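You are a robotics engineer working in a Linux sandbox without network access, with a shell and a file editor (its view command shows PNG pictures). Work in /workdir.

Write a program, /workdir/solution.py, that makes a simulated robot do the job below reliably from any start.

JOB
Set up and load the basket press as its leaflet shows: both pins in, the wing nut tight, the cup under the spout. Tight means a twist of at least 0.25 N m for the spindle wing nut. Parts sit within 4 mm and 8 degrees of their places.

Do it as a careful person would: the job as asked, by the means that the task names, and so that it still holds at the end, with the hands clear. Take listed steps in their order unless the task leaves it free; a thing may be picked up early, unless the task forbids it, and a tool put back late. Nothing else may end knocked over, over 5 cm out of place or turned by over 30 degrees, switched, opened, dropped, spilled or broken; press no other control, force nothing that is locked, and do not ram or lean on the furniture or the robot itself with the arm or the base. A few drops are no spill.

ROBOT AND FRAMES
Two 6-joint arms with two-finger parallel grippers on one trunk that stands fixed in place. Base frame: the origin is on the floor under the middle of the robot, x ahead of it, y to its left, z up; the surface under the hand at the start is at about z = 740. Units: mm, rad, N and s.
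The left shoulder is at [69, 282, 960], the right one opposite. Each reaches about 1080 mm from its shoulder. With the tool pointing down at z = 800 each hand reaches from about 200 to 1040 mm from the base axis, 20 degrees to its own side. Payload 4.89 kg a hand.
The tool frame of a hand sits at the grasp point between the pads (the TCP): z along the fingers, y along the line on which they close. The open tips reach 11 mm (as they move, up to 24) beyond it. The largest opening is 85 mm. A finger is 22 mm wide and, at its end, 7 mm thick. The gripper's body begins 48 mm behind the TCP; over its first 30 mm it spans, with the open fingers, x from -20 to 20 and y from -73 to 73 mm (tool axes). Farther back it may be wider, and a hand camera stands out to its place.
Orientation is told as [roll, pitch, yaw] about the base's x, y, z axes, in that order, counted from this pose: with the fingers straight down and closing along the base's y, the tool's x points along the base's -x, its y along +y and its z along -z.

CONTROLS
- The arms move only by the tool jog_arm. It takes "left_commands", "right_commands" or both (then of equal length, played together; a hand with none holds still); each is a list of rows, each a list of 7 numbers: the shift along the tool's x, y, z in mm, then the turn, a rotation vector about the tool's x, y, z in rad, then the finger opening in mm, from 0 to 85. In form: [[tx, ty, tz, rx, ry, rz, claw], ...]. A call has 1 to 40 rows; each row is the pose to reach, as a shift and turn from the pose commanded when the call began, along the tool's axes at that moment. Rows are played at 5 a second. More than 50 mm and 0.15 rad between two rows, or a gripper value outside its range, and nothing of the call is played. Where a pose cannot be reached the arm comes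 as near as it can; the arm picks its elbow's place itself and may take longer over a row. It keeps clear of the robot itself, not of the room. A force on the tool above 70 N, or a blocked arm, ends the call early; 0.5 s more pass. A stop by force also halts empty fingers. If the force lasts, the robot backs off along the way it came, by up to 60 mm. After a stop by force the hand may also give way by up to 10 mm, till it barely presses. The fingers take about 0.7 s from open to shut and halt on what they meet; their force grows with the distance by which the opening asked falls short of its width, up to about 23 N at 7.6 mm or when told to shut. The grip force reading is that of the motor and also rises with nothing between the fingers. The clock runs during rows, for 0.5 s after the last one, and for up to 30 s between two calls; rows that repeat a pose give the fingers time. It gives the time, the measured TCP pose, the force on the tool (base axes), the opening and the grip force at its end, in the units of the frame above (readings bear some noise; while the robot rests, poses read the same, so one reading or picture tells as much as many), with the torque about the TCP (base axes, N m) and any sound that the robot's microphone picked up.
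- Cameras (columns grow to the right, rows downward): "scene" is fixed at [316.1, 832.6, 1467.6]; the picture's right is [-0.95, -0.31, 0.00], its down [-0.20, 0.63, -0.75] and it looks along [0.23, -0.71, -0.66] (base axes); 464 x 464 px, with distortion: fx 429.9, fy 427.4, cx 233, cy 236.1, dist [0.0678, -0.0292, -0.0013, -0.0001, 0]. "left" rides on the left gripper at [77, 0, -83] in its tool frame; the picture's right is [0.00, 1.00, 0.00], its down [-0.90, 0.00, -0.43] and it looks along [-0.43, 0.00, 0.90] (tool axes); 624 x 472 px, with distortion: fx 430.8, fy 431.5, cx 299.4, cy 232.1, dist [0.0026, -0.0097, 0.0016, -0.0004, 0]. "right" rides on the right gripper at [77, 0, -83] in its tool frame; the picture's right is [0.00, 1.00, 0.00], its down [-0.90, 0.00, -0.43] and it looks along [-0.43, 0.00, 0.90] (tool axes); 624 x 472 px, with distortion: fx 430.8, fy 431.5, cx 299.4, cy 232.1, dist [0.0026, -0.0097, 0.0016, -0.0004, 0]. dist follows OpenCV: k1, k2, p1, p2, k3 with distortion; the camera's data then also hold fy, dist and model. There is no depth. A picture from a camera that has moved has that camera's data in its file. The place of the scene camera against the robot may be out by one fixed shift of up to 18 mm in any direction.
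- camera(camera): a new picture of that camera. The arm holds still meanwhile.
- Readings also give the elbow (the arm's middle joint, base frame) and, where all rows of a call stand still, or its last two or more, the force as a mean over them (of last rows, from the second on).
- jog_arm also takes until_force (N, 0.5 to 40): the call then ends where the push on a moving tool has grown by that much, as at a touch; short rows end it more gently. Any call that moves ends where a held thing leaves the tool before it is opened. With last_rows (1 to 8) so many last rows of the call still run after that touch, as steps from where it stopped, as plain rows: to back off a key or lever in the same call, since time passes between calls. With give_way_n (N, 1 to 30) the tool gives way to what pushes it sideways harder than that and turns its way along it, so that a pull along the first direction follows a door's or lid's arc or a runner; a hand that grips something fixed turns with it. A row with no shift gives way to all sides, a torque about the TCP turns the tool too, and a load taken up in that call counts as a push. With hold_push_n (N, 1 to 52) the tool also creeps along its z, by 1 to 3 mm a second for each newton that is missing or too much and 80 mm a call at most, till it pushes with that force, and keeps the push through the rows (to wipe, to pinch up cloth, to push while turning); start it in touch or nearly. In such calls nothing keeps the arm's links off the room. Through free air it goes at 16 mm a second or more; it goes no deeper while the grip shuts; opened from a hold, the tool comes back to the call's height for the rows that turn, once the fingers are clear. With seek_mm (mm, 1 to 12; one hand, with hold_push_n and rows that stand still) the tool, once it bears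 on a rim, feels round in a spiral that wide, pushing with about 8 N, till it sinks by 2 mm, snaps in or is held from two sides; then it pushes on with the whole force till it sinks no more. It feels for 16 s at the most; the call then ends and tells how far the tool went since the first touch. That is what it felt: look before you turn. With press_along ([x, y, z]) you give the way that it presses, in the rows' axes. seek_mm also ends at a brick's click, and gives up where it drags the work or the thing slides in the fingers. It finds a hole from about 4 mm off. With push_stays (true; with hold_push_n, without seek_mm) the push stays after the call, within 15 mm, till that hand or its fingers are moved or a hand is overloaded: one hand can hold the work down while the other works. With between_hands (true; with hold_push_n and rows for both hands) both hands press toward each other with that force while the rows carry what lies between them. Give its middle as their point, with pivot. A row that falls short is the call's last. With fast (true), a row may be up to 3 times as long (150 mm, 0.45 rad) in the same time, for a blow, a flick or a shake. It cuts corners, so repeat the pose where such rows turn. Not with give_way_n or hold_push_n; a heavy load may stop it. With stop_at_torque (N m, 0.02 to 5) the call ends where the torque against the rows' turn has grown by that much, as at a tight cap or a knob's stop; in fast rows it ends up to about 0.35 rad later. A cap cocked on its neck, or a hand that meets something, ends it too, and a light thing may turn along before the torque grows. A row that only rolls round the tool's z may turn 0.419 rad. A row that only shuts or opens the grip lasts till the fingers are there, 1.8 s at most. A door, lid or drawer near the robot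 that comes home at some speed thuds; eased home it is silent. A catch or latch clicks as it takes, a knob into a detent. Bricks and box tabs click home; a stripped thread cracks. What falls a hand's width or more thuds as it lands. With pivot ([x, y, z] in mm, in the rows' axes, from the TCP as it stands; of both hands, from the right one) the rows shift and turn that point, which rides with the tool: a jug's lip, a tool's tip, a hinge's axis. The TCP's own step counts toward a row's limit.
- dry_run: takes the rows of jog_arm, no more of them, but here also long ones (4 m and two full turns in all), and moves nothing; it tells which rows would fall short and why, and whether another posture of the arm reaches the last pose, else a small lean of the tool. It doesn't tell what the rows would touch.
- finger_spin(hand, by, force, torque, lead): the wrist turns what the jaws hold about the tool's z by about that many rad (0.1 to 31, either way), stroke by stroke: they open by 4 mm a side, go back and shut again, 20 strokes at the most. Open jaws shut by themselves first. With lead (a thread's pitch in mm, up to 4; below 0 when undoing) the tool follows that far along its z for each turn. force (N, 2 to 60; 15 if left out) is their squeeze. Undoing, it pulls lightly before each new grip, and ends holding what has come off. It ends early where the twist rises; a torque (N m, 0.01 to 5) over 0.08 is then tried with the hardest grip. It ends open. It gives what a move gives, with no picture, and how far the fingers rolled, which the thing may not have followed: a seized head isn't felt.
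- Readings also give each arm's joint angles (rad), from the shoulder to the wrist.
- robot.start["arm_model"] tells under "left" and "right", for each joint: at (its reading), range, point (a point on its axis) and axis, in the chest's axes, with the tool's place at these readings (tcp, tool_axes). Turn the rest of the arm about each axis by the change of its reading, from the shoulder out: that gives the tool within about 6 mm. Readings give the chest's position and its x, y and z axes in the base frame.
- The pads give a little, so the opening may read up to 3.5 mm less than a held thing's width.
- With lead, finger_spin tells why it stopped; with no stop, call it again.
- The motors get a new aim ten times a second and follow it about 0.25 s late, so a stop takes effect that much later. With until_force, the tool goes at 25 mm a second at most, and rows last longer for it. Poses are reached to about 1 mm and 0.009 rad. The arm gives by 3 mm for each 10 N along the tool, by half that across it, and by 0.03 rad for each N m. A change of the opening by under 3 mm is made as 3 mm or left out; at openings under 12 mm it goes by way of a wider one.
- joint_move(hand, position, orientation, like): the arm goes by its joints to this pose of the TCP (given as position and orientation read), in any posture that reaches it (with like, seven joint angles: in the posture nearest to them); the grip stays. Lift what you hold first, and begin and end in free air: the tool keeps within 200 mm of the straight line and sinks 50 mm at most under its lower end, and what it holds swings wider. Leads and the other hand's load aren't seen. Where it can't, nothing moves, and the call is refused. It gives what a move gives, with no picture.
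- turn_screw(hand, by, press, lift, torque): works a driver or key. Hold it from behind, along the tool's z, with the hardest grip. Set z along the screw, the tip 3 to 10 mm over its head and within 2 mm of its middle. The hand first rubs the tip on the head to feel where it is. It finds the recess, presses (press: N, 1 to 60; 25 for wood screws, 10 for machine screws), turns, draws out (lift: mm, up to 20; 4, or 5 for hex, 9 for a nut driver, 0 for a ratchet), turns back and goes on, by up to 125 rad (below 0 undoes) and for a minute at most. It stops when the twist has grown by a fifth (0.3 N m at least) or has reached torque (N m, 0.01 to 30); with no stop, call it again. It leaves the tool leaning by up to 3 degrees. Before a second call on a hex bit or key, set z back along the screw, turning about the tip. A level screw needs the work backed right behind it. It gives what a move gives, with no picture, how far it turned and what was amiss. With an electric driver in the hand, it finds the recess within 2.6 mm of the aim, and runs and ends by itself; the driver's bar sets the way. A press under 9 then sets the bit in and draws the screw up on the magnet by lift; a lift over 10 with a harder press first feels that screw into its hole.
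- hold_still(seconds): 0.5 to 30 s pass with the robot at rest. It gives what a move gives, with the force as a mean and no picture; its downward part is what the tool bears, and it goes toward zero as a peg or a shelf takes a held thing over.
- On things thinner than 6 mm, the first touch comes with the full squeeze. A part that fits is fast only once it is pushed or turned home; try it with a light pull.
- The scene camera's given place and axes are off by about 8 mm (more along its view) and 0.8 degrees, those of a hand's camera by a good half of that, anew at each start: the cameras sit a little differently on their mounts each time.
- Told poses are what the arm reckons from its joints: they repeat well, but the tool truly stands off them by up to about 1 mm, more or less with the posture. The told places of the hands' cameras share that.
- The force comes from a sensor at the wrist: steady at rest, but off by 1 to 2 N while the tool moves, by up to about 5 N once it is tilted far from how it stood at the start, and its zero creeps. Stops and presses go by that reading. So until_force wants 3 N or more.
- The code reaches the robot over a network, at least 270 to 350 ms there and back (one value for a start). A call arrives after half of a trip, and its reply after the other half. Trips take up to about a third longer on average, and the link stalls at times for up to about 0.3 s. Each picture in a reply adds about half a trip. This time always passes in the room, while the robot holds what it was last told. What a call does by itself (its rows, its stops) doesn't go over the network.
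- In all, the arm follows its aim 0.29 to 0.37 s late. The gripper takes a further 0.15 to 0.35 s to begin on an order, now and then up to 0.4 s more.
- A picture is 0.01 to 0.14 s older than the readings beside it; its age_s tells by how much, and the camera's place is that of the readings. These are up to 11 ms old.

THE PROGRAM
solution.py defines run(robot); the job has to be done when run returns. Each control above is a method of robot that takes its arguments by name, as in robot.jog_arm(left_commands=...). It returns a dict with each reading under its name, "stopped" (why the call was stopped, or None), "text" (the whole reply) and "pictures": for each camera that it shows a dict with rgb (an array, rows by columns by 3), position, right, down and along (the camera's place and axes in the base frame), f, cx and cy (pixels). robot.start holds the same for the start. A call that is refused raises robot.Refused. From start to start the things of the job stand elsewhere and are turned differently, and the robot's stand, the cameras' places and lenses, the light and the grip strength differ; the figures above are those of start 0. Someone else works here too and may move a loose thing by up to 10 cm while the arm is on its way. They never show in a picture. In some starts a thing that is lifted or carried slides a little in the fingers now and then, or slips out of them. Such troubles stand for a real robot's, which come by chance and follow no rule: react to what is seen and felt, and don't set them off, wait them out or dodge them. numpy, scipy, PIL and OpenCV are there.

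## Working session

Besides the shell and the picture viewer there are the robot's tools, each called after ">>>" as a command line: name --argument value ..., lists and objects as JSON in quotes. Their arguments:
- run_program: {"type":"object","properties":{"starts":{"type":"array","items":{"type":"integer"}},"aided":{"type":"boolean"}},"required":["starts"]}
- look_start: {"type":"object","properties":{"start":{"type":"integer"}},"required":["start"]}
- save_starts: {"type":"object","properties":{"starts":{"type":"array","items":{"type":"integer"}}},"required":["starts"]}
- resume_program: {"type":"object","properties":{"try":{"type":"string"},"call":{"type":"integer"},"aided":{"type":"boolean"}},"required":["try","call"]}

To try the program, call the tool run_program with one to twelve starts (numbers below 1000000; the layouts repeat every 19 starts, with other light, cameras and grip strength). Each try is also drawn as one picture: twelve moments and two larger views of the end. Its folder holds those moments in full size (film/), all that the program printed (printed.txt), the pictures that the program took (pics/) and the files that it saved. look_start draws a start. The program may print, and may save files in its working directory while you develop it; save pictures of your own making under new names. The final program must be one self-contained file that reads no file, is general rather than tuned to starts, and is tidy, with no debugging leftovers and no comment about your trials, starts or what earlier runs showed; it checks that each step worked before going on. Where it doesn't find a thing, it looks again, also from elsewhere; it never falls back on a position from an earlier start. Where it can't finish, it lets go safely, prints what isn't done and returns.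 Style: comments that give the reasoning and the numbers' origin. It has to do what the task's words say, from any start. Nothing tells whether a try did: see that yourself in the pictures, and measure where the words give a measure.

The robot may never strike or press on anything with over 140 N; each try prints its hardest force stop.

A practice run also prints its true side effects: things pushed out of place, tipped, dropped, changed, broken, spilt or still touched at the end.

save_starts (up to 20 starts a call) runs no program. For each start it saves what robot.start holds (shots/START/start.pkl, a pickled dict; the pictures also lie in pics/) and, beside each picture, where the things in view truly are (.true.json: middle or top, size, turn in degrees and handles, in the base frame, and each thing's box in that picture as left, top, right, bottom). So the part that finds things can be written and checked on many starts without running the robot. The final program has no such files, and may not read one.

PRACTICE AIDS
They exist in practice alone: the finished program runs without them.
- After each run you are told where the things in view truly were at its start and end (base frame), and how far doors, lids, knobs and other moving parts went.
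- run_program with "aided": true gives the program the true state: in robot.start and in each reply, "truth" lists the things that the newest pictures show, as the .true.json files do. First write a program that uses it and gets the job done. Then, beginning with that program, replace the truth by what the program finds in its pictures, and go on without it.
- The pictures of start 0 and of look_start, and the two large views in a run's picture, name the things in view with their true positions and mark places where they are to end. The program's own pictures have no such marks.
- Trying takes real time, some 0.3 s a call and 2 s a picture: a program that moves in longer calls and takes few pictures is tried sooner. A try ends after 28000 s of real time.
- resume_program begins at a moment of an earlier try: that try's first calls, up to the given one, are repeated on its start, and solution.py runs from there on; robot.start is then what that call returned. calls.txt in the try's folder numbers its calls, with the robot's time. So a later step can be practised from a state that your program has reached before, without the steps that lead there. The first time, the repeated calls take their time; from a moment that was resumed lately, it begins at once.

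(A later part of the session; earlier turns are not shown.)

```bash
cd /workdir; grep -v "  fit\|  find" runs/019_start76/trace.txt | cut -c1-260 | head -150
```

```text
[26 54s] calibrate 12 sup 0.82 [634.99 60.28 740. ] [ 0. 0. -0.05] [(([4.61, 4.07, 1.06]), ([ 0.57, -0.74, -0.33, 0.2 , 0.46, 0.04])), (([ 0.29, 6.36, -2.35]), ([-0.76, 0.09, -0.16, 0.33, 1.43, -0.17]))]
[51 148s] calibrate 22 sup 0.80 [634.95 60.19 740.17] [ 0. 0. -0.08] [(([4.63, 4.08, 1.09]), ([ 0.41, -1.62, 0.94, 0.71, -0.17, 0.06])), (([-0.35, 6.26, -2.67]), ([-1.04, 0.57, -0.19, 0.26, 0.55, -0.16]))]
[51 148s] find silver-hooped half [((0.61), ([613., 275., 776.]), 0), ((0.14), ([699., 410., 776.]), 0), ((0.13), ([617., 611., 776.]), 0)]
[51 148s] find black-hooped half [((0.58), ([758., 398., 776.]), 0), ((0.16), ([1161., -599., 776.]), 0), ((0.15), ([612., 643., 776.]), 0)]
[51 148s] find mash bag [((0.37), ([407., 445., 766.]), 0), ((0.35), ([494., 274., 766.]), 0)]
[51 148s] find half-moon board [((0.74), ([ 517., -109., 747.]), 0), ((0.73), ([ 409., -186., 747.]), 0), ((0.31), ([ 721., -255., 747.]), 0)]
[51 148s] find thrust plate [((0.67), ([ 603., -198., 751.]), 0), ((0.33), ([549., 667., 751.]), 0), ((0.31), ([ 760., -611., 751.]), 0)]
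[51 148s] find wing nut [((0.57), ([ 638., -101., 752.]), 0), ((0.37), ([ 759., -518., 752.]), 0), ((0.32), ([ 757., -537., 752.]), 0)]
[51 148s] find cup [((0.56), ([576., 451., 761.]), 0), ((0.2), ([ 749., -592., 761.]), 0), ((0.17), ([ 758., -527., 761.]), 0)]
[51 148s] find pin [((0.59), ([ 798., -199., 747.]), 90), ((0.53), ([ 495., -270., 747.]), 90), ((0.28), ([ 480., -260., 747.]), 90)]
[51 148s] find pin block [((0.69), ([ 714., -255., 751.]), 0), ((0.26), ([ 732., -228., 751.]), 0), ((0.16), ([ 869., -449., 751.]), 0)]
[51 148s] find press block [((0.61), ([436., -91., 753.]), 0), ((0.56), ([365., 52., 753.]), 0), ((0.38), ([ 757., -543., 753.]), 0)]
[51 148s] survey [(([879., 63., 873.]), 0), (([ 570., -560., 873.]), 180), (([877., 850., 873.]), -1)] (66.6s)
[52 180s] ===== 0 black-hooped half real 177s
[52 180s] choose black-hooped half: bring at [758. 398. 776.] left w7.5 cost 1.15 lean 36 G [55.99 9.88 83.47] [ -87.21 -120.03 -28.33] (1.7s)
[54 186s] fit black-hooped half 1v sup 0.69 moved [ 0.5 0.18 -0.01] [-0. -0. -0.04]
[54 186s] see_again [758.49 398.46 775.96] ERR [ 0.5 0.5 -0. ] TRUE [758.0, 398.0, 776.0] yaw -54.0 tilt 0 (0.1s)
[59 196s] fit black-hooped half 1v sup 0.75 moved [-0.09 0.69 0.7 ] [-1.01 0.67 -0.33]
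[59 196s] fit black-hooped half 1v sup 0.75 moved [0.03 0.6 1.18] [-1.09 0.46 -0.42]
[59 196s] see_hold [757.86 399.08 866.57] slide [0.1 0.95 0.37] [0.58 0.19 1.18] ERR [-0.1 0.1 -0.4] TRUE [758.0, 399.0, 867.0] yaw -55.0 tilt 1 (0.2s)
[59 196s] take opening 7.2 squeeze 32.4 force [-0.7 -0.7 -1.5] (0.6s)
[61 201s] fit black-hooped half 1v sup 0.72 moved [ 0.06 -0.2 0.09] [-0.25 0.02 -0.03]
[61 201s] fit black-hooped half 1v sup 0.73 moved [-0.04 -0.01 -0.39] [-0.13 0.19 0.07]
[61 201s] see_hold [660.78 59.69 988.57] slide [0.09 1.02 0.32] [ 0.64 -0.04 1.25] ERR [ 0.8 -0.3 0.6] TRUE [660.0, 60.0, 988.0] yaw -90.0 tilt 0 (0.1s)
[61 201s] fit press 1v sup 0.67 moved [ 0.16 -0.2 0. ] [-0. 0. 0.01]
[64 209s] fit black-hooped half 1v sup 0.64 moved [-0.18 0.38 0.12] [ 0.01 0.25 -0. ]
[64 209s] fit black-hooped half 1v sup 0.63 moved [-0.13 0.3 0.39] [-0.03 0.21 -0.04]
[64 209s] see_hold [659.66 61.34 849.45] slide [0.36 1.16 0.54] [0.83 0.05 1.39] ERR [ 0.7 0.3 -0.6] TRUE [659.0, 61.0, 850.0] yaw -90.0 tilt 1 (0.1s)
[64 209s] fit press 1v sup 0.61 moved [ 0.2 -0.09 -0.03] [-0. 0. 0.]
[66 213s] jog_arm left 7 {'until_force': 4} [690.3 69.4 889.3] F [ 0.5 -0.2 1.1] T [0.04 0.08 0.06] op 7.2 32.3 stopped in row 7 (left hand): the force on the tool changed by as much
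[66 213s] touch_down 0.78 force [ 0.5 -0.2 1.1] (0.0s)
[66 213s] seat black-hooped half True (0.0s)
[70 220s] fit press 1v sup 0.72 moved [-0.06 -0.14 -0.03] [-0. 0. 0.01]
[70 220s] fit black-hooped half 1v sup 0.61 moved [-1.59 0.55 0.09] [-0.19 0.03 -0.38]
[70 220s] fit black-hooped half 1v sup 0.62 moved [-1.62 0.57 0.11] [-0.26 0.04 -0.36]
[70 220s] measure black-hooped half [-1.54 0.74 0.12] [-0.19 0.03 -0.4 ] err 1.7mm 0.4deg ERR [ 0.5 -0.2 -0.4] TRUE [659.0, 61.0, 842.0] yaw -90.0 tilt 0 (0.4s)
[70 220s] sits black-hooped half True (0.4s)
[71 222s] ===== 1 silver-hooped half real 213s
[71 222s] choose silver-hooped half: bring at [613. 275. 776.] left w7.5 cost 1.15 lean 36 G [55.99 9.88 83.47] [ -87.21 -120.03 -28.33] (2.8s)
[73 232s] fit silver-hooped half 1v sup 0.75 moved [-0.27 0.04 -0.02] [ 0. -0. -0.]
[73 232s] see_again [612.52 275.2 775.95] ERR [-0.5 0.2 -0. ] TRUE [613.0, 275.0, 776.0] yaw 85.0 tilt 0 (0.1s)
[78 242s] fit silver-hooped half 1v sup 0.73 moved [0.4 0.19 0.63] [ 0.47 -0.97 -0.04]
[78 242s] fit silver-hooped half 1v sup 0.74 moved [0.36 0.34 1.07] [ 0.6 -0.95 -0.1 ]
[78 242s] see_hold [612.95 275.17 866.31] slide [ 0.38 -0.12 -0.11] [ 0.5 -0.05 0.81] ERR [-0.1 0.2 -0.7] TRUE [613.0, 275.0, 867.0] yaw 85.0 tilt 1 (0.1s)
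[78 242s] take opening 7.2 squeeze 32.0 force [ 0. -0.2 -1. ] (0.4s)
[80 247s] fit silver-hooped half 1v sup 0.74 moved [-0.2 0.34 0.09] [ 0.1 -0.11 0.15]
[80 247s] fit silver-hooped half 1v sup 0.73 moved [-0.11 0.26 -0.16] [ 0.05 -0.23 0.17]
[80 247s] see_hold [604.33 60.17 989.45] slide [ 0.19 0.08 -0.26] [ 0.7 -0.12 0.78] ERR [-0.7 0.2 -0.5] TRUE [605.0, 60.0, 990.0] yaw 90.0 tilt 1 (0.1s)
[80 247s] fit press 1v sup 0.70 moved [-0.07 0.05 -0.02] [ 0. -0. -0.01]
[83 255s] fit silver-hooped half 1v sup 0.69 moved [ 0.34 -0.21 0.14] [ 0.01 -0.29 0.02]
[83 255s] fit silver-hooped half 1v sup 0.69 moved [ 0.1 -0.01 0.82] [ 0.22 -0.01 0.02]
[83 255s] see_hold [604.7 60.94 848.9 ] slide [ 0.38 0.06 -0.1 ] [ 0.94 -0.04 0.93] ERR [-0.3 -0.1 -0.1] TRUE [605.0, 61.0, 849.0] yaw 90.0 tilt 0 (0.1s)
[83 255s] fit press 1v sup 0.76 moved [ 0. -0.05 0.01] [ 0. 0. -0.]
[87 262s] jog_arm left 4 {'until_force': 4} [579. 51.3 888.7] F [ 0.6 -0.7 1.3] T [ 0.08 -0.03 -0.03] op 7.2 31.7 stopped in row 4 (left hand): the force on the tool changed by as much
[87 262s] touch_down 0.54 force [ 0.6 -0.7 1.3] (0.0s)
[87 262s] seat silver-hooped half True (0.0s)
[91 268s] fit press 1v sup 0.70 moved [-0.23 0.01 -0.09] [ 0. -0. 0.]
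[91 268s] fit silver-hooped half 1v sup 0.69 moved [-0.56 0.64 -0.06] [0.2 0.02 0.14]
[91 268s] fit silver-hooped half 1v sup 0.69 moved [-0.57 0.67 -0.03] [0.32 0.08 0.13]
[91 268s] measure silver-hooped half [ 0.35 -0.81 0.02] [-0.2 -0.02 0.13] err 0.7mm 0.2deg ERR [-0.5 0.9 -0.5] TRUE [609.0, 60.0, 842.0] yaw 90.0 tilt 0 (0.3s)
[91 268s] sits silver-hooped half True (0.3s)
[92 270s] ===== 2 first pin real 251s
[92 270s] choose first pin: bring at [ 798. -199. 747.] right w14 cost 0.05 lean 10 G [-20.76 0. 11.97] [137.89 0. 115.7 ] (0.5s)
[97 286s] fit pin 2v sup 0.56 moved [-0.07 0.18 -0.03] [-0.16 1.03 0.1 ]
[97 286s] see_again [ 797.53 -198.87 747.04] ERR [-0.5 0.1 0. ] TRUE [798.0, -199.0, 747.0] yaw -80.0 tilt 90 (0.1s)
[102 296s] fit pin 1v sup 0.60 moved [0.04 1.19 0.29] [ 0.13 -0.39 0.21]
[102 296s] fit pin 1v sup 0.61 moved [-0.27 1.15 0.65] [ 0.36 -0.19 0.28]
[102 296s] see_hold [ 797.16 -197.97 837.21] slide [ 0.19 0.95 -0.25] [-0.07 -0.26 -0.5 ] ERR [-0.8 0. 0.2] TRUE [798.0, -198.0, 837.0] yaw -81.0 tilt 90 (0.1s)
[102 296s] take opening 13.9 squeeze 31.8 force [-0.5 -0.1 -0.3] (0.5s)
[104 301s] fit pin 1v sup 0.66 moved [-0.94 -0.17 0.55] [-0.33 0.26 -0.04]
[104 301s] fit pin 1v sup 0.66 moved [-0.61 -0.51 1.13] [-0.22 0.36 0.56]
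[104 301s] see_hold [632.71 -17.78 978.88] slide [0.85 0.29 0.21] [-0.04 -0.31 -0.08] ERR [ 0.7 -0.8 0.9] TRUE [632.0, -17.0, 978.0] yaw -133.0 tilt 1 (0.1s)
[104 301s] fit press 1v sup 0.80 moved [-0.17 -0.05 0.01] [-0. -0. -0.]
[104 301s] fit press 1v sup 0.80 moved [-0.17 -0.05 0.01] [-0. -0. -0.]
[104 301s] fit black-hooped half 1v sup 0.00 moved [0. 0. 0.] [0. 0. 0.]
[104 301s] fit black-hooped half 1v sup 0.00 moved [0. 0. 0.] [0. 0. 0.]
[104 301s] fit press 1v sup 0.80 moved [-0.17 -0.05 0.01] [-0. -0. -0.]
[104 301s] fit silver-hooped half 1v sup 0.79 moved [-0.29 0.05 0.06] [-0.14 0.03 -0.06]
[104 301s] fit silver-hooped half 1v sup 0.79 moved [ 0.05 -0.34 0.47] [-0.36 -0.21 0.02]
[104 301s] measure silver-hooped half [ 0.49 -0.8 0.05] [-0.06 -0.05 0.07] err 0.9mm 0.1deg ERR [-0.6 1. -0.5] TRUE [609.0, 60.0, 842.0] yaw 90.0 tilt 0 (0.3s)
[107 307s] fit pin 1v sup 0.69 moved [0.05 0.01 0. ] [-0.15 -0.11 -0.02]
[107 307s] fit pin 1v sup 0.67 moved [-0.13 -0.04 -0.14] [ 0.48 -0.59 0.42]
[107 307s] see_hold [634.76 -16.82 897.5 ] slide [0.92 0.33 0.23] [-0.05 -0.49 -0.06] ERR [ 0.8 -0.8 0.5] TRUE [634.0, -16.0, 897.0] yaw -134.0 tilt 1 (0.1s)
[107 307s] fit press 1v sup 0.65 moved [-0.21 -0.07 0.02] [ 0. -0. -0.]
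[107 307s] fit press 1v sup 0.65 moved [-0.21 -0.07 0.02] [ 0. -0. -0.]
[107 307s] fit black-hooped half 1v sup 0.75 moved [0.18 0.03 0.23] [ 0.2 -0.02 0.3 ]
[107 307s] fit black-hooped half 1v sup 0.74 moved [ 0.2 -0.14 0.35] [ 0.21 -0.08 0.27]
[107 307s] measure black-hooped half [-1.15 0.83 0.33] [ 0.01 0.01 -0.09] err 1.4mm 0.1deg ERR [-0.1 -0.1 -0.2] TRUE [660.0, 61.0, 842.0] yaw -90.0 tilt 0 (0.3s)
[107 307s] fit press 1v sup 0.63 moved [-0.21 -0.06 0.02] [ 0. -0. -0.]
[107 307s] fit silver-hooped half 1v sup 0.81 moved [-0.23 -0.08 0.13] [ 0.09 0.06 -0.03]
[107 307s] fit silver-hooped half 1v sup 0.81 moved [-0.26 -0.06 0.12] [ 0.11 0.1 -0.04]
[107 307s] measure silver-hooped half [ 0.54 -0.83 0.14] [-0.15 -0.11 0.05] err 0.9mm 0.2deg ERR [-0.6 0.9 -0.3] TRUE [609.0, 60.0, 842.0] yaw 90.0 tilt 0 (0.4s)
[109 316s] jog_arm right 34 {'until_force': 7} [649.1 -31.8 882. ] F [-0.1 -7.7 0. ] T [ 0.41 0.21 -0.78] op 13.9 31.4 stopped in row 30 (right hand): the force on the tool changed by as mu
[109 316s] thread_pin True left 3.8 force [-0.1 -7.7 0. ] (0.0s)
[109 316s] seat first pin True (0.0s)
[113 323s] fit press 1v sup 0.78 moved [-0.22 0.3 0.02] [ 0. 0. -0.]
[113 323s] fit pin 1v sup 0.77 moved [-0.35 0.84 0. ] [-0.06 0.03 0.05]
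[113 323s] fit pin 1v sup 0.78 moved [-0.59 0.91 -0.86] [-1.1 -0.18 1.29]
[113 323s] measure first pin [-0.12 0.54 -0.02] [ 0.01 0.08 135.05] err 0.6mm 0.1deg ERR [-0.3 0.7 -0.7] TRUE [635.0, -17.0, 860.0] yaw -138.0 tilt 0 (0.2s)
[113 323s] sits first pin True (0.2s)
[114 325s] ===== 3 second pin real 293s
[114 325s] choose second pin: move_over at [ 495. -270. 747.] left w14 cost 0.00 lean 0 G [-19.22 0. 10. ] [ 0. 90. 0.] (7.5s)
[119 353s] fit pin 2v sup 0.50 moved [-0.21 -0.97 -0.07] [0.4 0.48 3.25]
[119 353s] see_again [ 495.25 -270.62 747.33] ERR [-0.7 0.4 0.3] TRUE [496.0, -271.0, 747.0] yaw 52.0 tilt 90 (0.1s)
[124 363s] fit pin 1v sup 0.56 moved [0.45 0.45 0.21] [ 0.29 0.29 -0.12]
[124 363s] fit pin 1v sup 0.55 moved [0.42 0.45 0.19] [ 0.55 0.56 -0.22]
[124 363s] see_hold [ 495.14 -270. 837.62] slide [0.01 0.49 0.33] [ 0.3 0.48 -0.14] ERR [-0.9 1. 0.6] TRUE [496.0, -271.0, 837.0] yaw 54.0 tilt 90 (0.1s)
[124 363s] take opening 13.9 squeeze 31.5 force [ 0. -0.2 -0.6] (1.0s)
[126 368s] fit pin 1v sup 0.61 moved [ 0.09 -0.11 0.04] [-0.02 -0.08 0.03]
[126 368s] fit pin 1v sup 0.61 moved [ 0.03 -0.11 0.17] [-0.04 -0.02 0.04]
[126 368s] see_hold [329.47 -61.2 827.22] slide [-0.05 0.39 0.27] [ 0.32 0.39 -0.17] ERR [-0.5 0.8 0.2] TRUE [330.0, -62.0, 827.0] yaw 90.0 tilt 89 (0.1s)
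[128 375s] jog_arm left 9 {'until_force': 4} [347.5 -59.7 765.7] F [ 0.2 -0.5 1.5] T [ 0.06 0. -0.01] op 13.9 32.3 stopped in row 9 (left hand): the force on the tool changed by as much
[128 375s] touch_down -0.22 force [ 0.2 -0.5 1.5] (0.0s)
[130 378s] choose second pin: bring at [330. -60. 747.] left w14 cost 0.18 lean 20 G [-21.49 0. 14.33] [147.45 0. 103.24] (0.9s)
[134 389s] fit pin 2v sup 0.39 moved [ 0.74 6.08 -0.25] [-0. 0.22 0.82]
[134 389s] PRINT second pin: the pin is not where it had been
[141 417s] fit half-moon board 3v sup 0.86 moved [-0.2 -0.35 -0.05] [ 0. -0. 0.09]
[141 417s] see_again [ 517.02 -109.76 747.17] ERR [0. 0.2 0.2] TRUE [517.0, -110.0, 747.0] yaw -90.0 tilt 0 (0.1s)
[141 417s] fit half-moon board 3v sup 0.86 moved [-0.04 -0.16 -0.07] [ 0. -0. -0.07]
[141 417s] see_again [ 408.9 -186.04 747.17] ERR [-0.1 -0. 0.2] TRUE [409.0, -186.0, 747.0] yaw -22.0 tilt 0 (0.1s)
[141 417s] fit press block 3v sup 0.78 moved [-0.06 -0.41 -0.02] [ 0. 0. -0.19]
[141 417s] see_again [435.6 -91.62 752.87] ERR [-0.4 0.4 -0.1] TRUE [436.0, -92.0, 753.0] yaw 141.0 tilt 0 (0.1s)
[141 417s] fit press block 3v sup 0.76 moved [-0.14 -0.58 -0.01] [0. 0. 0.11]
[141 417s] see_again [364.72 51.61 752.87] ERR [ 0.7 -0.4 -0.1] TRUE [364.0, 52.0, 753.0] yaw 55.0 tilt 0 (0.1s)
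[141 417s] find pin [((0.55), ([330., -57., 747.]), 90), ((0.15), ([ 516., -157., 747.]), 90), ((0.15), ([ 203., -340., 765.]), 180)]
[147 434s] find pin [((0.51), ([330., -57., 747.]), 90), ((0.06), ([328., -72., 765.]), 180), ((0.06), ([367., -67., 765.]), 180)]
[147 434s] examine pin [330.45 -57.16 747.07] missing 0 last [337.64 -56.69 747.07] [-0.68 90. 0.68] ERR [-0.7 0.2 0.1] TRUE [331.0, -57.0, 747.0] yaw 90.0 tilt 90 (1.0s)
[147 434s] review [330. -60. 747.07] (3.8s)
[147 434s] choose second pin: bring at [330. -57. 747.] left w14 cost 0.05 lean 10 G [-20.76 0. 11.97] [137.89 0. 115.7 ] (1.1s)
[152 451s] fit pin 2v sup 0.46 moved [ 0.52 0.53 -0.16] [ 0.04 -2.38 -3.2 ]
[152 451s] see_again [330.81 -56.26 746.91] ERR [-0.2 0.7 -0.1] TRUE [331.0, -57.0, 747.0] yaw 90.0 tilt 90 (0.1s)
[157 460s] fit pin 1v sup 0.53 moved [0.07 0.69 0.44] [ 0.16 2.27 -0.03]
[157 460s] fit pin 1v sup 0.54 moved [-0.05 0.72 0.34] [ 0.38 2.76 -0. ]
[157 460s] see_hold [330.42 -56.01 837.39] slide [ 0.91 -0.14 0.07] [-0.1 -2.17 -0.06] ERR [ 0.4 -0. 0.4] TRUE [330.0, -56.0, 837.0] yaw 88.0 tilt 90 (0.1s)
[157 460s] take opening 13.9 squeeze 31.4 force [ 0. -0.2 -0.3] (0.6s)
[159 469s] fit pin 1v sup 0.56 moved [ 0.73 1.1 -1.07] [ 1.34 -0.54 0.14]
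[159 469s] fit pin 1v sup 0.60 moved [ 0.01 0.34 -3. ] [ 1.24 -0.27 -0.14]
[159 469s] see_hold [635.07 137.34 975.98] slide [-1.68 -0.19 0.54] [-0.34 -3.23 -0.72] ERR [ 0.1 0.3 -2. ] TRUE [635.0, 137.0, 978.0] yaw -69.0 tilt 0 (0.1s)
[159 469s] fit press 1v sup 0.75 moved [ 0.08 -0.01 -0.01] [-0. 0. 0.]
[159 469s] fit press 1v sup 0.75 moved [ 0.08 -0.01 -0.01] [-0. 0. 0.]
[159 469s] fit black-hooped half 1v sup 0.00 moved [0. 0. 0.] [0. 0. 0.]
[159 469s] fit black-hooped half 1v sup 0.00 moved [0. 0. 0.] [0. 0. 0.]
[159 469s] fit press 1v sup 0.75 moved [ 0.08 -0.01 -0.01] [-0. 0. 0.]
[159 469s] fit silver-hooped half 1v sup 0.69 moved [ 0.39 0.35 -0.12] [-0.1 -0.05 -0.02]
[159 469s] fit silver-hooped half 1v sup 0.69 moved [ 0.35 0.28 -0.34] [-0.11 -0.2 -0.04]
[159 469s] measure silver-hooped half [ 0.2 -1.12 0.05] [-0.05 -0.06 0.03] err 1.1mm 0.1deg ERR [ 0.7 0.3 -0.5] TRUE [608.0, 61.0, 842.0] yaw 90.0 tilt 0 (0.3s)
[162 476s] fit pin 1v sup 0.55 moved [ 0.4 -0.23 -0.31] [-0.53 0.37 0.01]
[162 476s] fit pin 1v sup 0.55 moved [ 0.18 -0.47 -0.71] [-0.55 0.35 0.35]
[162 476s] see_hold [635.33 136.56 897.6 ] slide [-2.26 -0.59 0.27] [-0.32 -2.59 -0.61] ERR [ 0.3 -0.4 -2.4] TRUE [635.0, 137.0, 900.0] yaw -69.0 tilt 1 (0.1s)
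[162 476s] fit press 1v sup 0.57 moved [ 0.34 -0.03 -0.07] [-0. 0. -0.]
```

View /workdir/runs/019_start76/film.png

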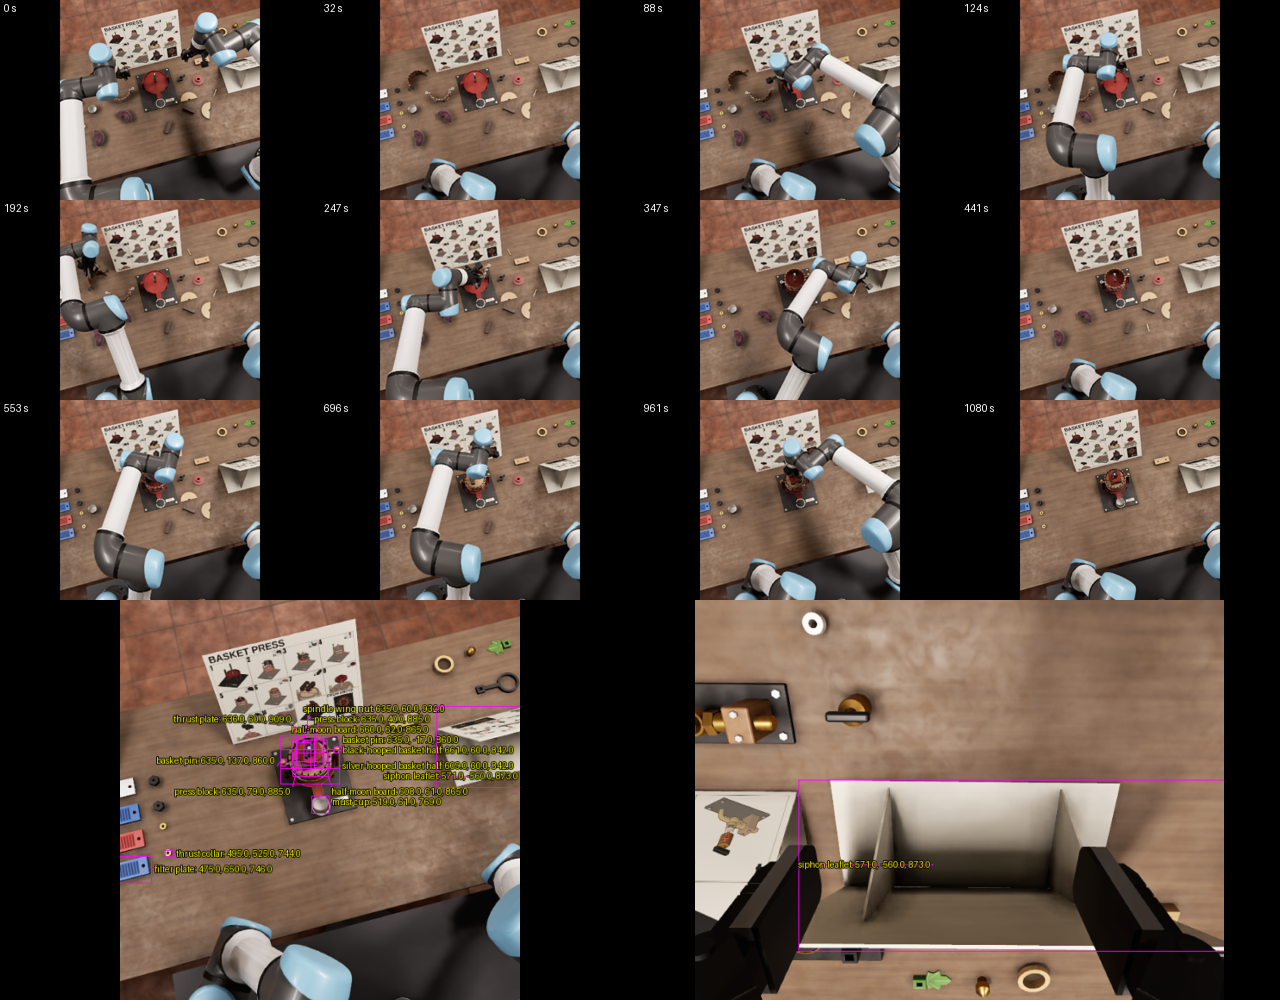

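```bash
cd /workdir; grep -v "\] fit\|\] find" runs/019_start76/trace.txt | cut -c1-230 | sed -n '/===== 9/,$p'
```

```text
[268 698s] ===== 9 second block real 595s
[268 698s] choose second block: bring at [365. 52. 753.] left w73.4 cost 0.07 lean 12 G [ 0. -0.14 25.24] [-120.95 -120.95 -12.71] (0.3s)
[270 701s] see_again [364.16 51.74 752.87] ERR [ 0.2 -0.3 -0.1] TRUE [364.0, 52.0, 753.0] yaw 55.0 tilt 0 (0.0s)
[275 713s] PRINT second block: the press block is not between the pads
[281 728s] see_again [ 601.98 -197.96 751.17] ERR [-1. 1. 0.2] TRUE [603.0, -199.0, 751.0] yaw -15.0 tilt 0 (0.1s)
[287 746s] examine press block [415.12 111.54 752.87] missing 0 last [415.96 111.24 739.87] [ 0. -0. 143.97] ERR [ 1. 0.2 -0.1] TRUE [415.0, 111.0, 753.0] yaw 54.0 tilt 0 (1.5s)
[287 746s] review [364.16 51.74 752.87] (5.3s)
[287 746s] choose second block: bring at [416. 111. 753.] left w73.4 cost 0.07 lean 12 G [ 0. 0.14 25.24] [ 120.95 -120.95 12.71] (0.3s)
[289 751s] see_again [415.59 112.29 752.87] ERR [ 0.6 1.3 -0.1] TRUE [415.0, 111.0, 753.0] yaw 54.0 tilt 0 (0.0s)
[294 761s] see_hold [414.79 111.83 842.54] slide [-0.43 0.07 0.2 ] [ 0.55 -0.48 0.22] ERR [ 0.8 0.8 -0.5] TRUE [414.0, 111.0, 843.0] yaw 54.0 tilt 0 (0.1s)
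[294 761s] take opening 73.9 squeeze 31.7 force [ 1.1 0.1 -0.2] (0.2s)
[296 769s] see_hold [635.07 41.75 967.12] slide [-1.37 0.1 -0.55] [ 0.36 -0.42 0.35] ERR [-0.9 -0.3 0.1] TRUE [636.0, 42.0, 967.0] yaw -90.0 tilt 1 (0.1s)
[299 775s] see_hold [634.84 39.64 896.66] slide [-1.57 -0.04 -0.71] [ 0.24 -0.45 0.38] ERR [-0.2 -0.4 0.7] TRUE [635.0, 40.0, 896.0] yaw -90.0 tilt 0 (0.1s)
[301 779s] jog_arm left 8 {'until_force': 4} [635.3 38.4 897. ] F [-0.2 0. 1.1] T [-0.01 -0.07 0. ] op 73.9 31.9 stopped in row 8 (left hand): the force on the tool changed by as much
[301 779s] touch_down 1.16 force [-0.2 0. 1.1] (0.0s)
[301 779s] seat second block True (0.0s)
[305 785s] measure second block [ 0.85 -1.05 2.77] [-1.11 -1.39 0.24] err 2.9mm 1.8deg ERR [ 0.4 -0.6 2.4] TRUE [635.0, 40.0, 885.0] yaw -90.0 tilt 0 (0.2s)
[305 785s] sits second block True (0.2s)
[306 787s] ===== 10 thrust plate real 663s
[306 787s] choose thrust plate: bring at [ 602. -198. 751.] left w32 cost 0.00 lean 0 G [ 0. 0. 34.22] [127.28 127.28 0. ] (1.9s)
[308 795s] see_again [ 602.99 -198.1 751.19] ERR [-0. 0.9 0.2] TRUE [603.0, -199.0, 751.0] yaw -15.0 tilt 0 (0.0s)
[313 805s] see_hold [ 603.27 -197.91 841.52] slide [-0.21 0.15 -0. ] [0.15 0.05 0.05] ERR [0.3 0.1 0.5] TRUE [603.0, -198.0, 841.0] yaw -16.0 tilt 0 (0.1s)
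[313 805s] take opening 30.7 squeeze 32.1 force [ 0.3 0. -2.7] (0.3s)
[315 809s] see_hold [635.33 59.99 965.17] slide [-0.06 0.48 0.11] [0.16 0.04 0.05] ERR [-0.7 1. 0.2] TRUE [636.0, 59.0, 965.0] yaw -16.0 tilt 0 (0.1s)
[318 813s] see_hold [635.11 59.7 952.57] slide [-0.3 0.54 -0.09] [ 0.14 -0.09 0.04] ERR [ 0.1 0.7 -0.4] TRUE [635.0, 59.0, 953.0] yaw -16.0 tilt 0 (0.1s)
[320 820s] jog_arm left 25 {'until_force': 7} [635.4 60.1 931.5] F [ 0.3 0.1 -1.3] T [0. 0.02 0.02] op 30.7 31.9 stopped in row 25 (left hand): the force on the tool changed by as muc
[320 820s] touch_down 0.42 force [ 0.3 0.1 -1.3] (0.0s)
[320 820s] seat thrust plate True (0.0s)
[324 826s] measure thrust plate [ 0.63 -0.16 0.52] [-0.4 0.01 -0.03] err 0.8mm 0.4deg ERR [-0.4 0.1 0.2] TRUE [636.0, 60.0, 909.0] yaw -16.0 tilt 0 (0.2s)
[324 826s] sits thrust plate True (0.2s)
[325 828s] ===== 11 wing nut real 700s
[325 828s] choose wing nut: bring at [ 638. -101. 752.] right w28.4 cost 0.00 lean 0 G [ 0. 0. 29.04] [ 0. 180. 0.] (0.2s)
[328 840s] see_again [ 638. -100.71 751.57] ERR [-0. 0.3 -0.4] TRUE [638.0, -101.0, 752.0] yaw -62.0 tilt 0 (0.0s)
[333 850s] see_hold [ 637.93 -100.22 841.29] slide [-0.36 0.19 0.81] [0.16 0.07 0.07] ERR [-0.1 -0.2 0.3] TRUE [638.0, -100.0, 841.0] yaw -62.0 tilt 0 (0.1s)
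[333 850s] take opening 28.1 squeeze 31.1 force [ 0.5 -0.4 -2.4] (0.4s)
[335 855s] see_hold [633.67 60.43 964.64] slide [1.12 0.83 1.82] [ 0.1 -0.16 -0.1 ] ERR [ 0.7 0.4 -1.4] TRUE [633.0, 60.0, 966.0] yaw 178.0 tilt 0 (0.1s)
[338 859s] see_hold [635.29 60.53 953.4 ] slide [1.06 0.7 1.77] [ 0.17 -0.19 -0.15] ERR [ 0.3 0.5 -1.6] TRUE [635.0, 60.0, 955.0] yaw 178.0 tilt 0 (0.1s)
[340 863s] jog_arm right 8 {'until_force': 7} [635.8 60.1 961.5] F [-0.5 -0.9 0. ] T [ 0.02 -0.07 0. ] op 28.1 31.6 stopped in row 8 (right hand): the force on the tool changed by as muc
[340 863s] touch_down -1.76 force [-0.5 -0.9 0. ] (0.0s)
[340 863s] seat wing nut True (0.0s)
[345 875s] measure wing nut [ 0.27 -0.21 10.31] [ -0.18 -0.15 -86.97] err 10.3mm 0.2deg ERR [ 0.2 0. -0.6] TRUE [635.0, 60.0, 942.0] yaw 92.0 tilt 0 (0.7s)
[393 994s] jog_arm right 8 {'stop_at_torque': 0.12} [635.7 59.6 948. ] F [-1. -1. -0.6] T [-0.01 0.15 -0.21] op 28.1 31.2 stopped in row 8 (right hand): the torque grew by the amount asked; th
[406 1019s] pull_tight True level 179.5 [-0.21, 0.09, -0.02, -0.07, -0.07, 0.49, 0.44, 0.43, 0.39, 0.59, 0.79, 0.87, 0.0, 0.0] (0.1s)
[409 1025s] measure wing nut [-0.05 -0.08 -0.01] [ 0.09 -0.03 145.81] err 0.1mm 0.1deg ERR [-0.1 0.1 -0.9] TRUE [635.0, 60.0, 932.0] yaw 147.0 tilt 0 (0.7s)
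[409 1025s] sits wing nut True (0.7s)
[410 1028s] ===== 12 cup real 862s
[410 1028s] choose cup: bring at [576. 451. 761.] left w47 cost 0.07 lean 12 G [ 0. 1.27 45.55] [120.95 120.95 -12.71] (2.0s)
[413 1040s] see_again [576.35 451.87 760.92] ERR [ 0.4 -0.1 -0.1] TRUE [576.0, 452.0, 761.0] yaw 137.0 tilt 0 (0.0s)
[418 1050s] see_hold [576.9 452.1 850.77] slide [-0.06 0.52 0.33] [ 0.16 0.2 -0.1 ] ERR [-0.1 0.1 -0.2] TRUE [577.0, 452.0, 851.0] yaw 137.0 tilt 0 (0.1s)
[418 1050s] take opening 46.3 squeeze 31.6 force [ 0.2 -0.2 -1. ] (0.3s)
[420 1056s] see_hold [504.83 59.85 843.21] slide [-0.62 0.56 -0.07] [ 0.4 0.29 -0.19] ERR [-0.2 -0.2 0.2] TRUE [505.0, 60.0, 843.0] yaw -149.0 tilt 0 (0.1s)
[423 1061s] see_hold [502.69 60.8 775.3 ] slide [-0.31 0.37 0.21] [ 0.14 0.49 -0.05] ERR [-1.3 -0.2 0.3] TRUE [504.0, 61.0, 775.0] yaw -148.0 tilt 1 (0.1s)
[427 1068s] jog_arm left 4 {'until_force': 4} [516.4 61.7 793.4] F [0.5 0.3 0.7] T [-0.03 0.04 -0.04] op 46.3 31.9 stopped in row 4 (left hand): the force on the tool changed by as much
[427 1068s] touch_down 0.07 force [0.5 0.3 0.7] (0.0s)
[427 1068s] seat cup True (0.0s)
[431 1074s] measure cup [-0.15 1.45 0.2 ] [ 0.09 0.04 74.89] err 1.5mm 0.1deg ERR [-0.8 0.8 0.1] TRUE [519.0, 61.0, 769.0] yaw -148.0 tilt 0 (0.2s)
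[431 1074s] sits cup True (0.2s)
[432 1080s] PRINT The press is set up and loaded.
[432 1080s] end, real 902s cpu 125s
```

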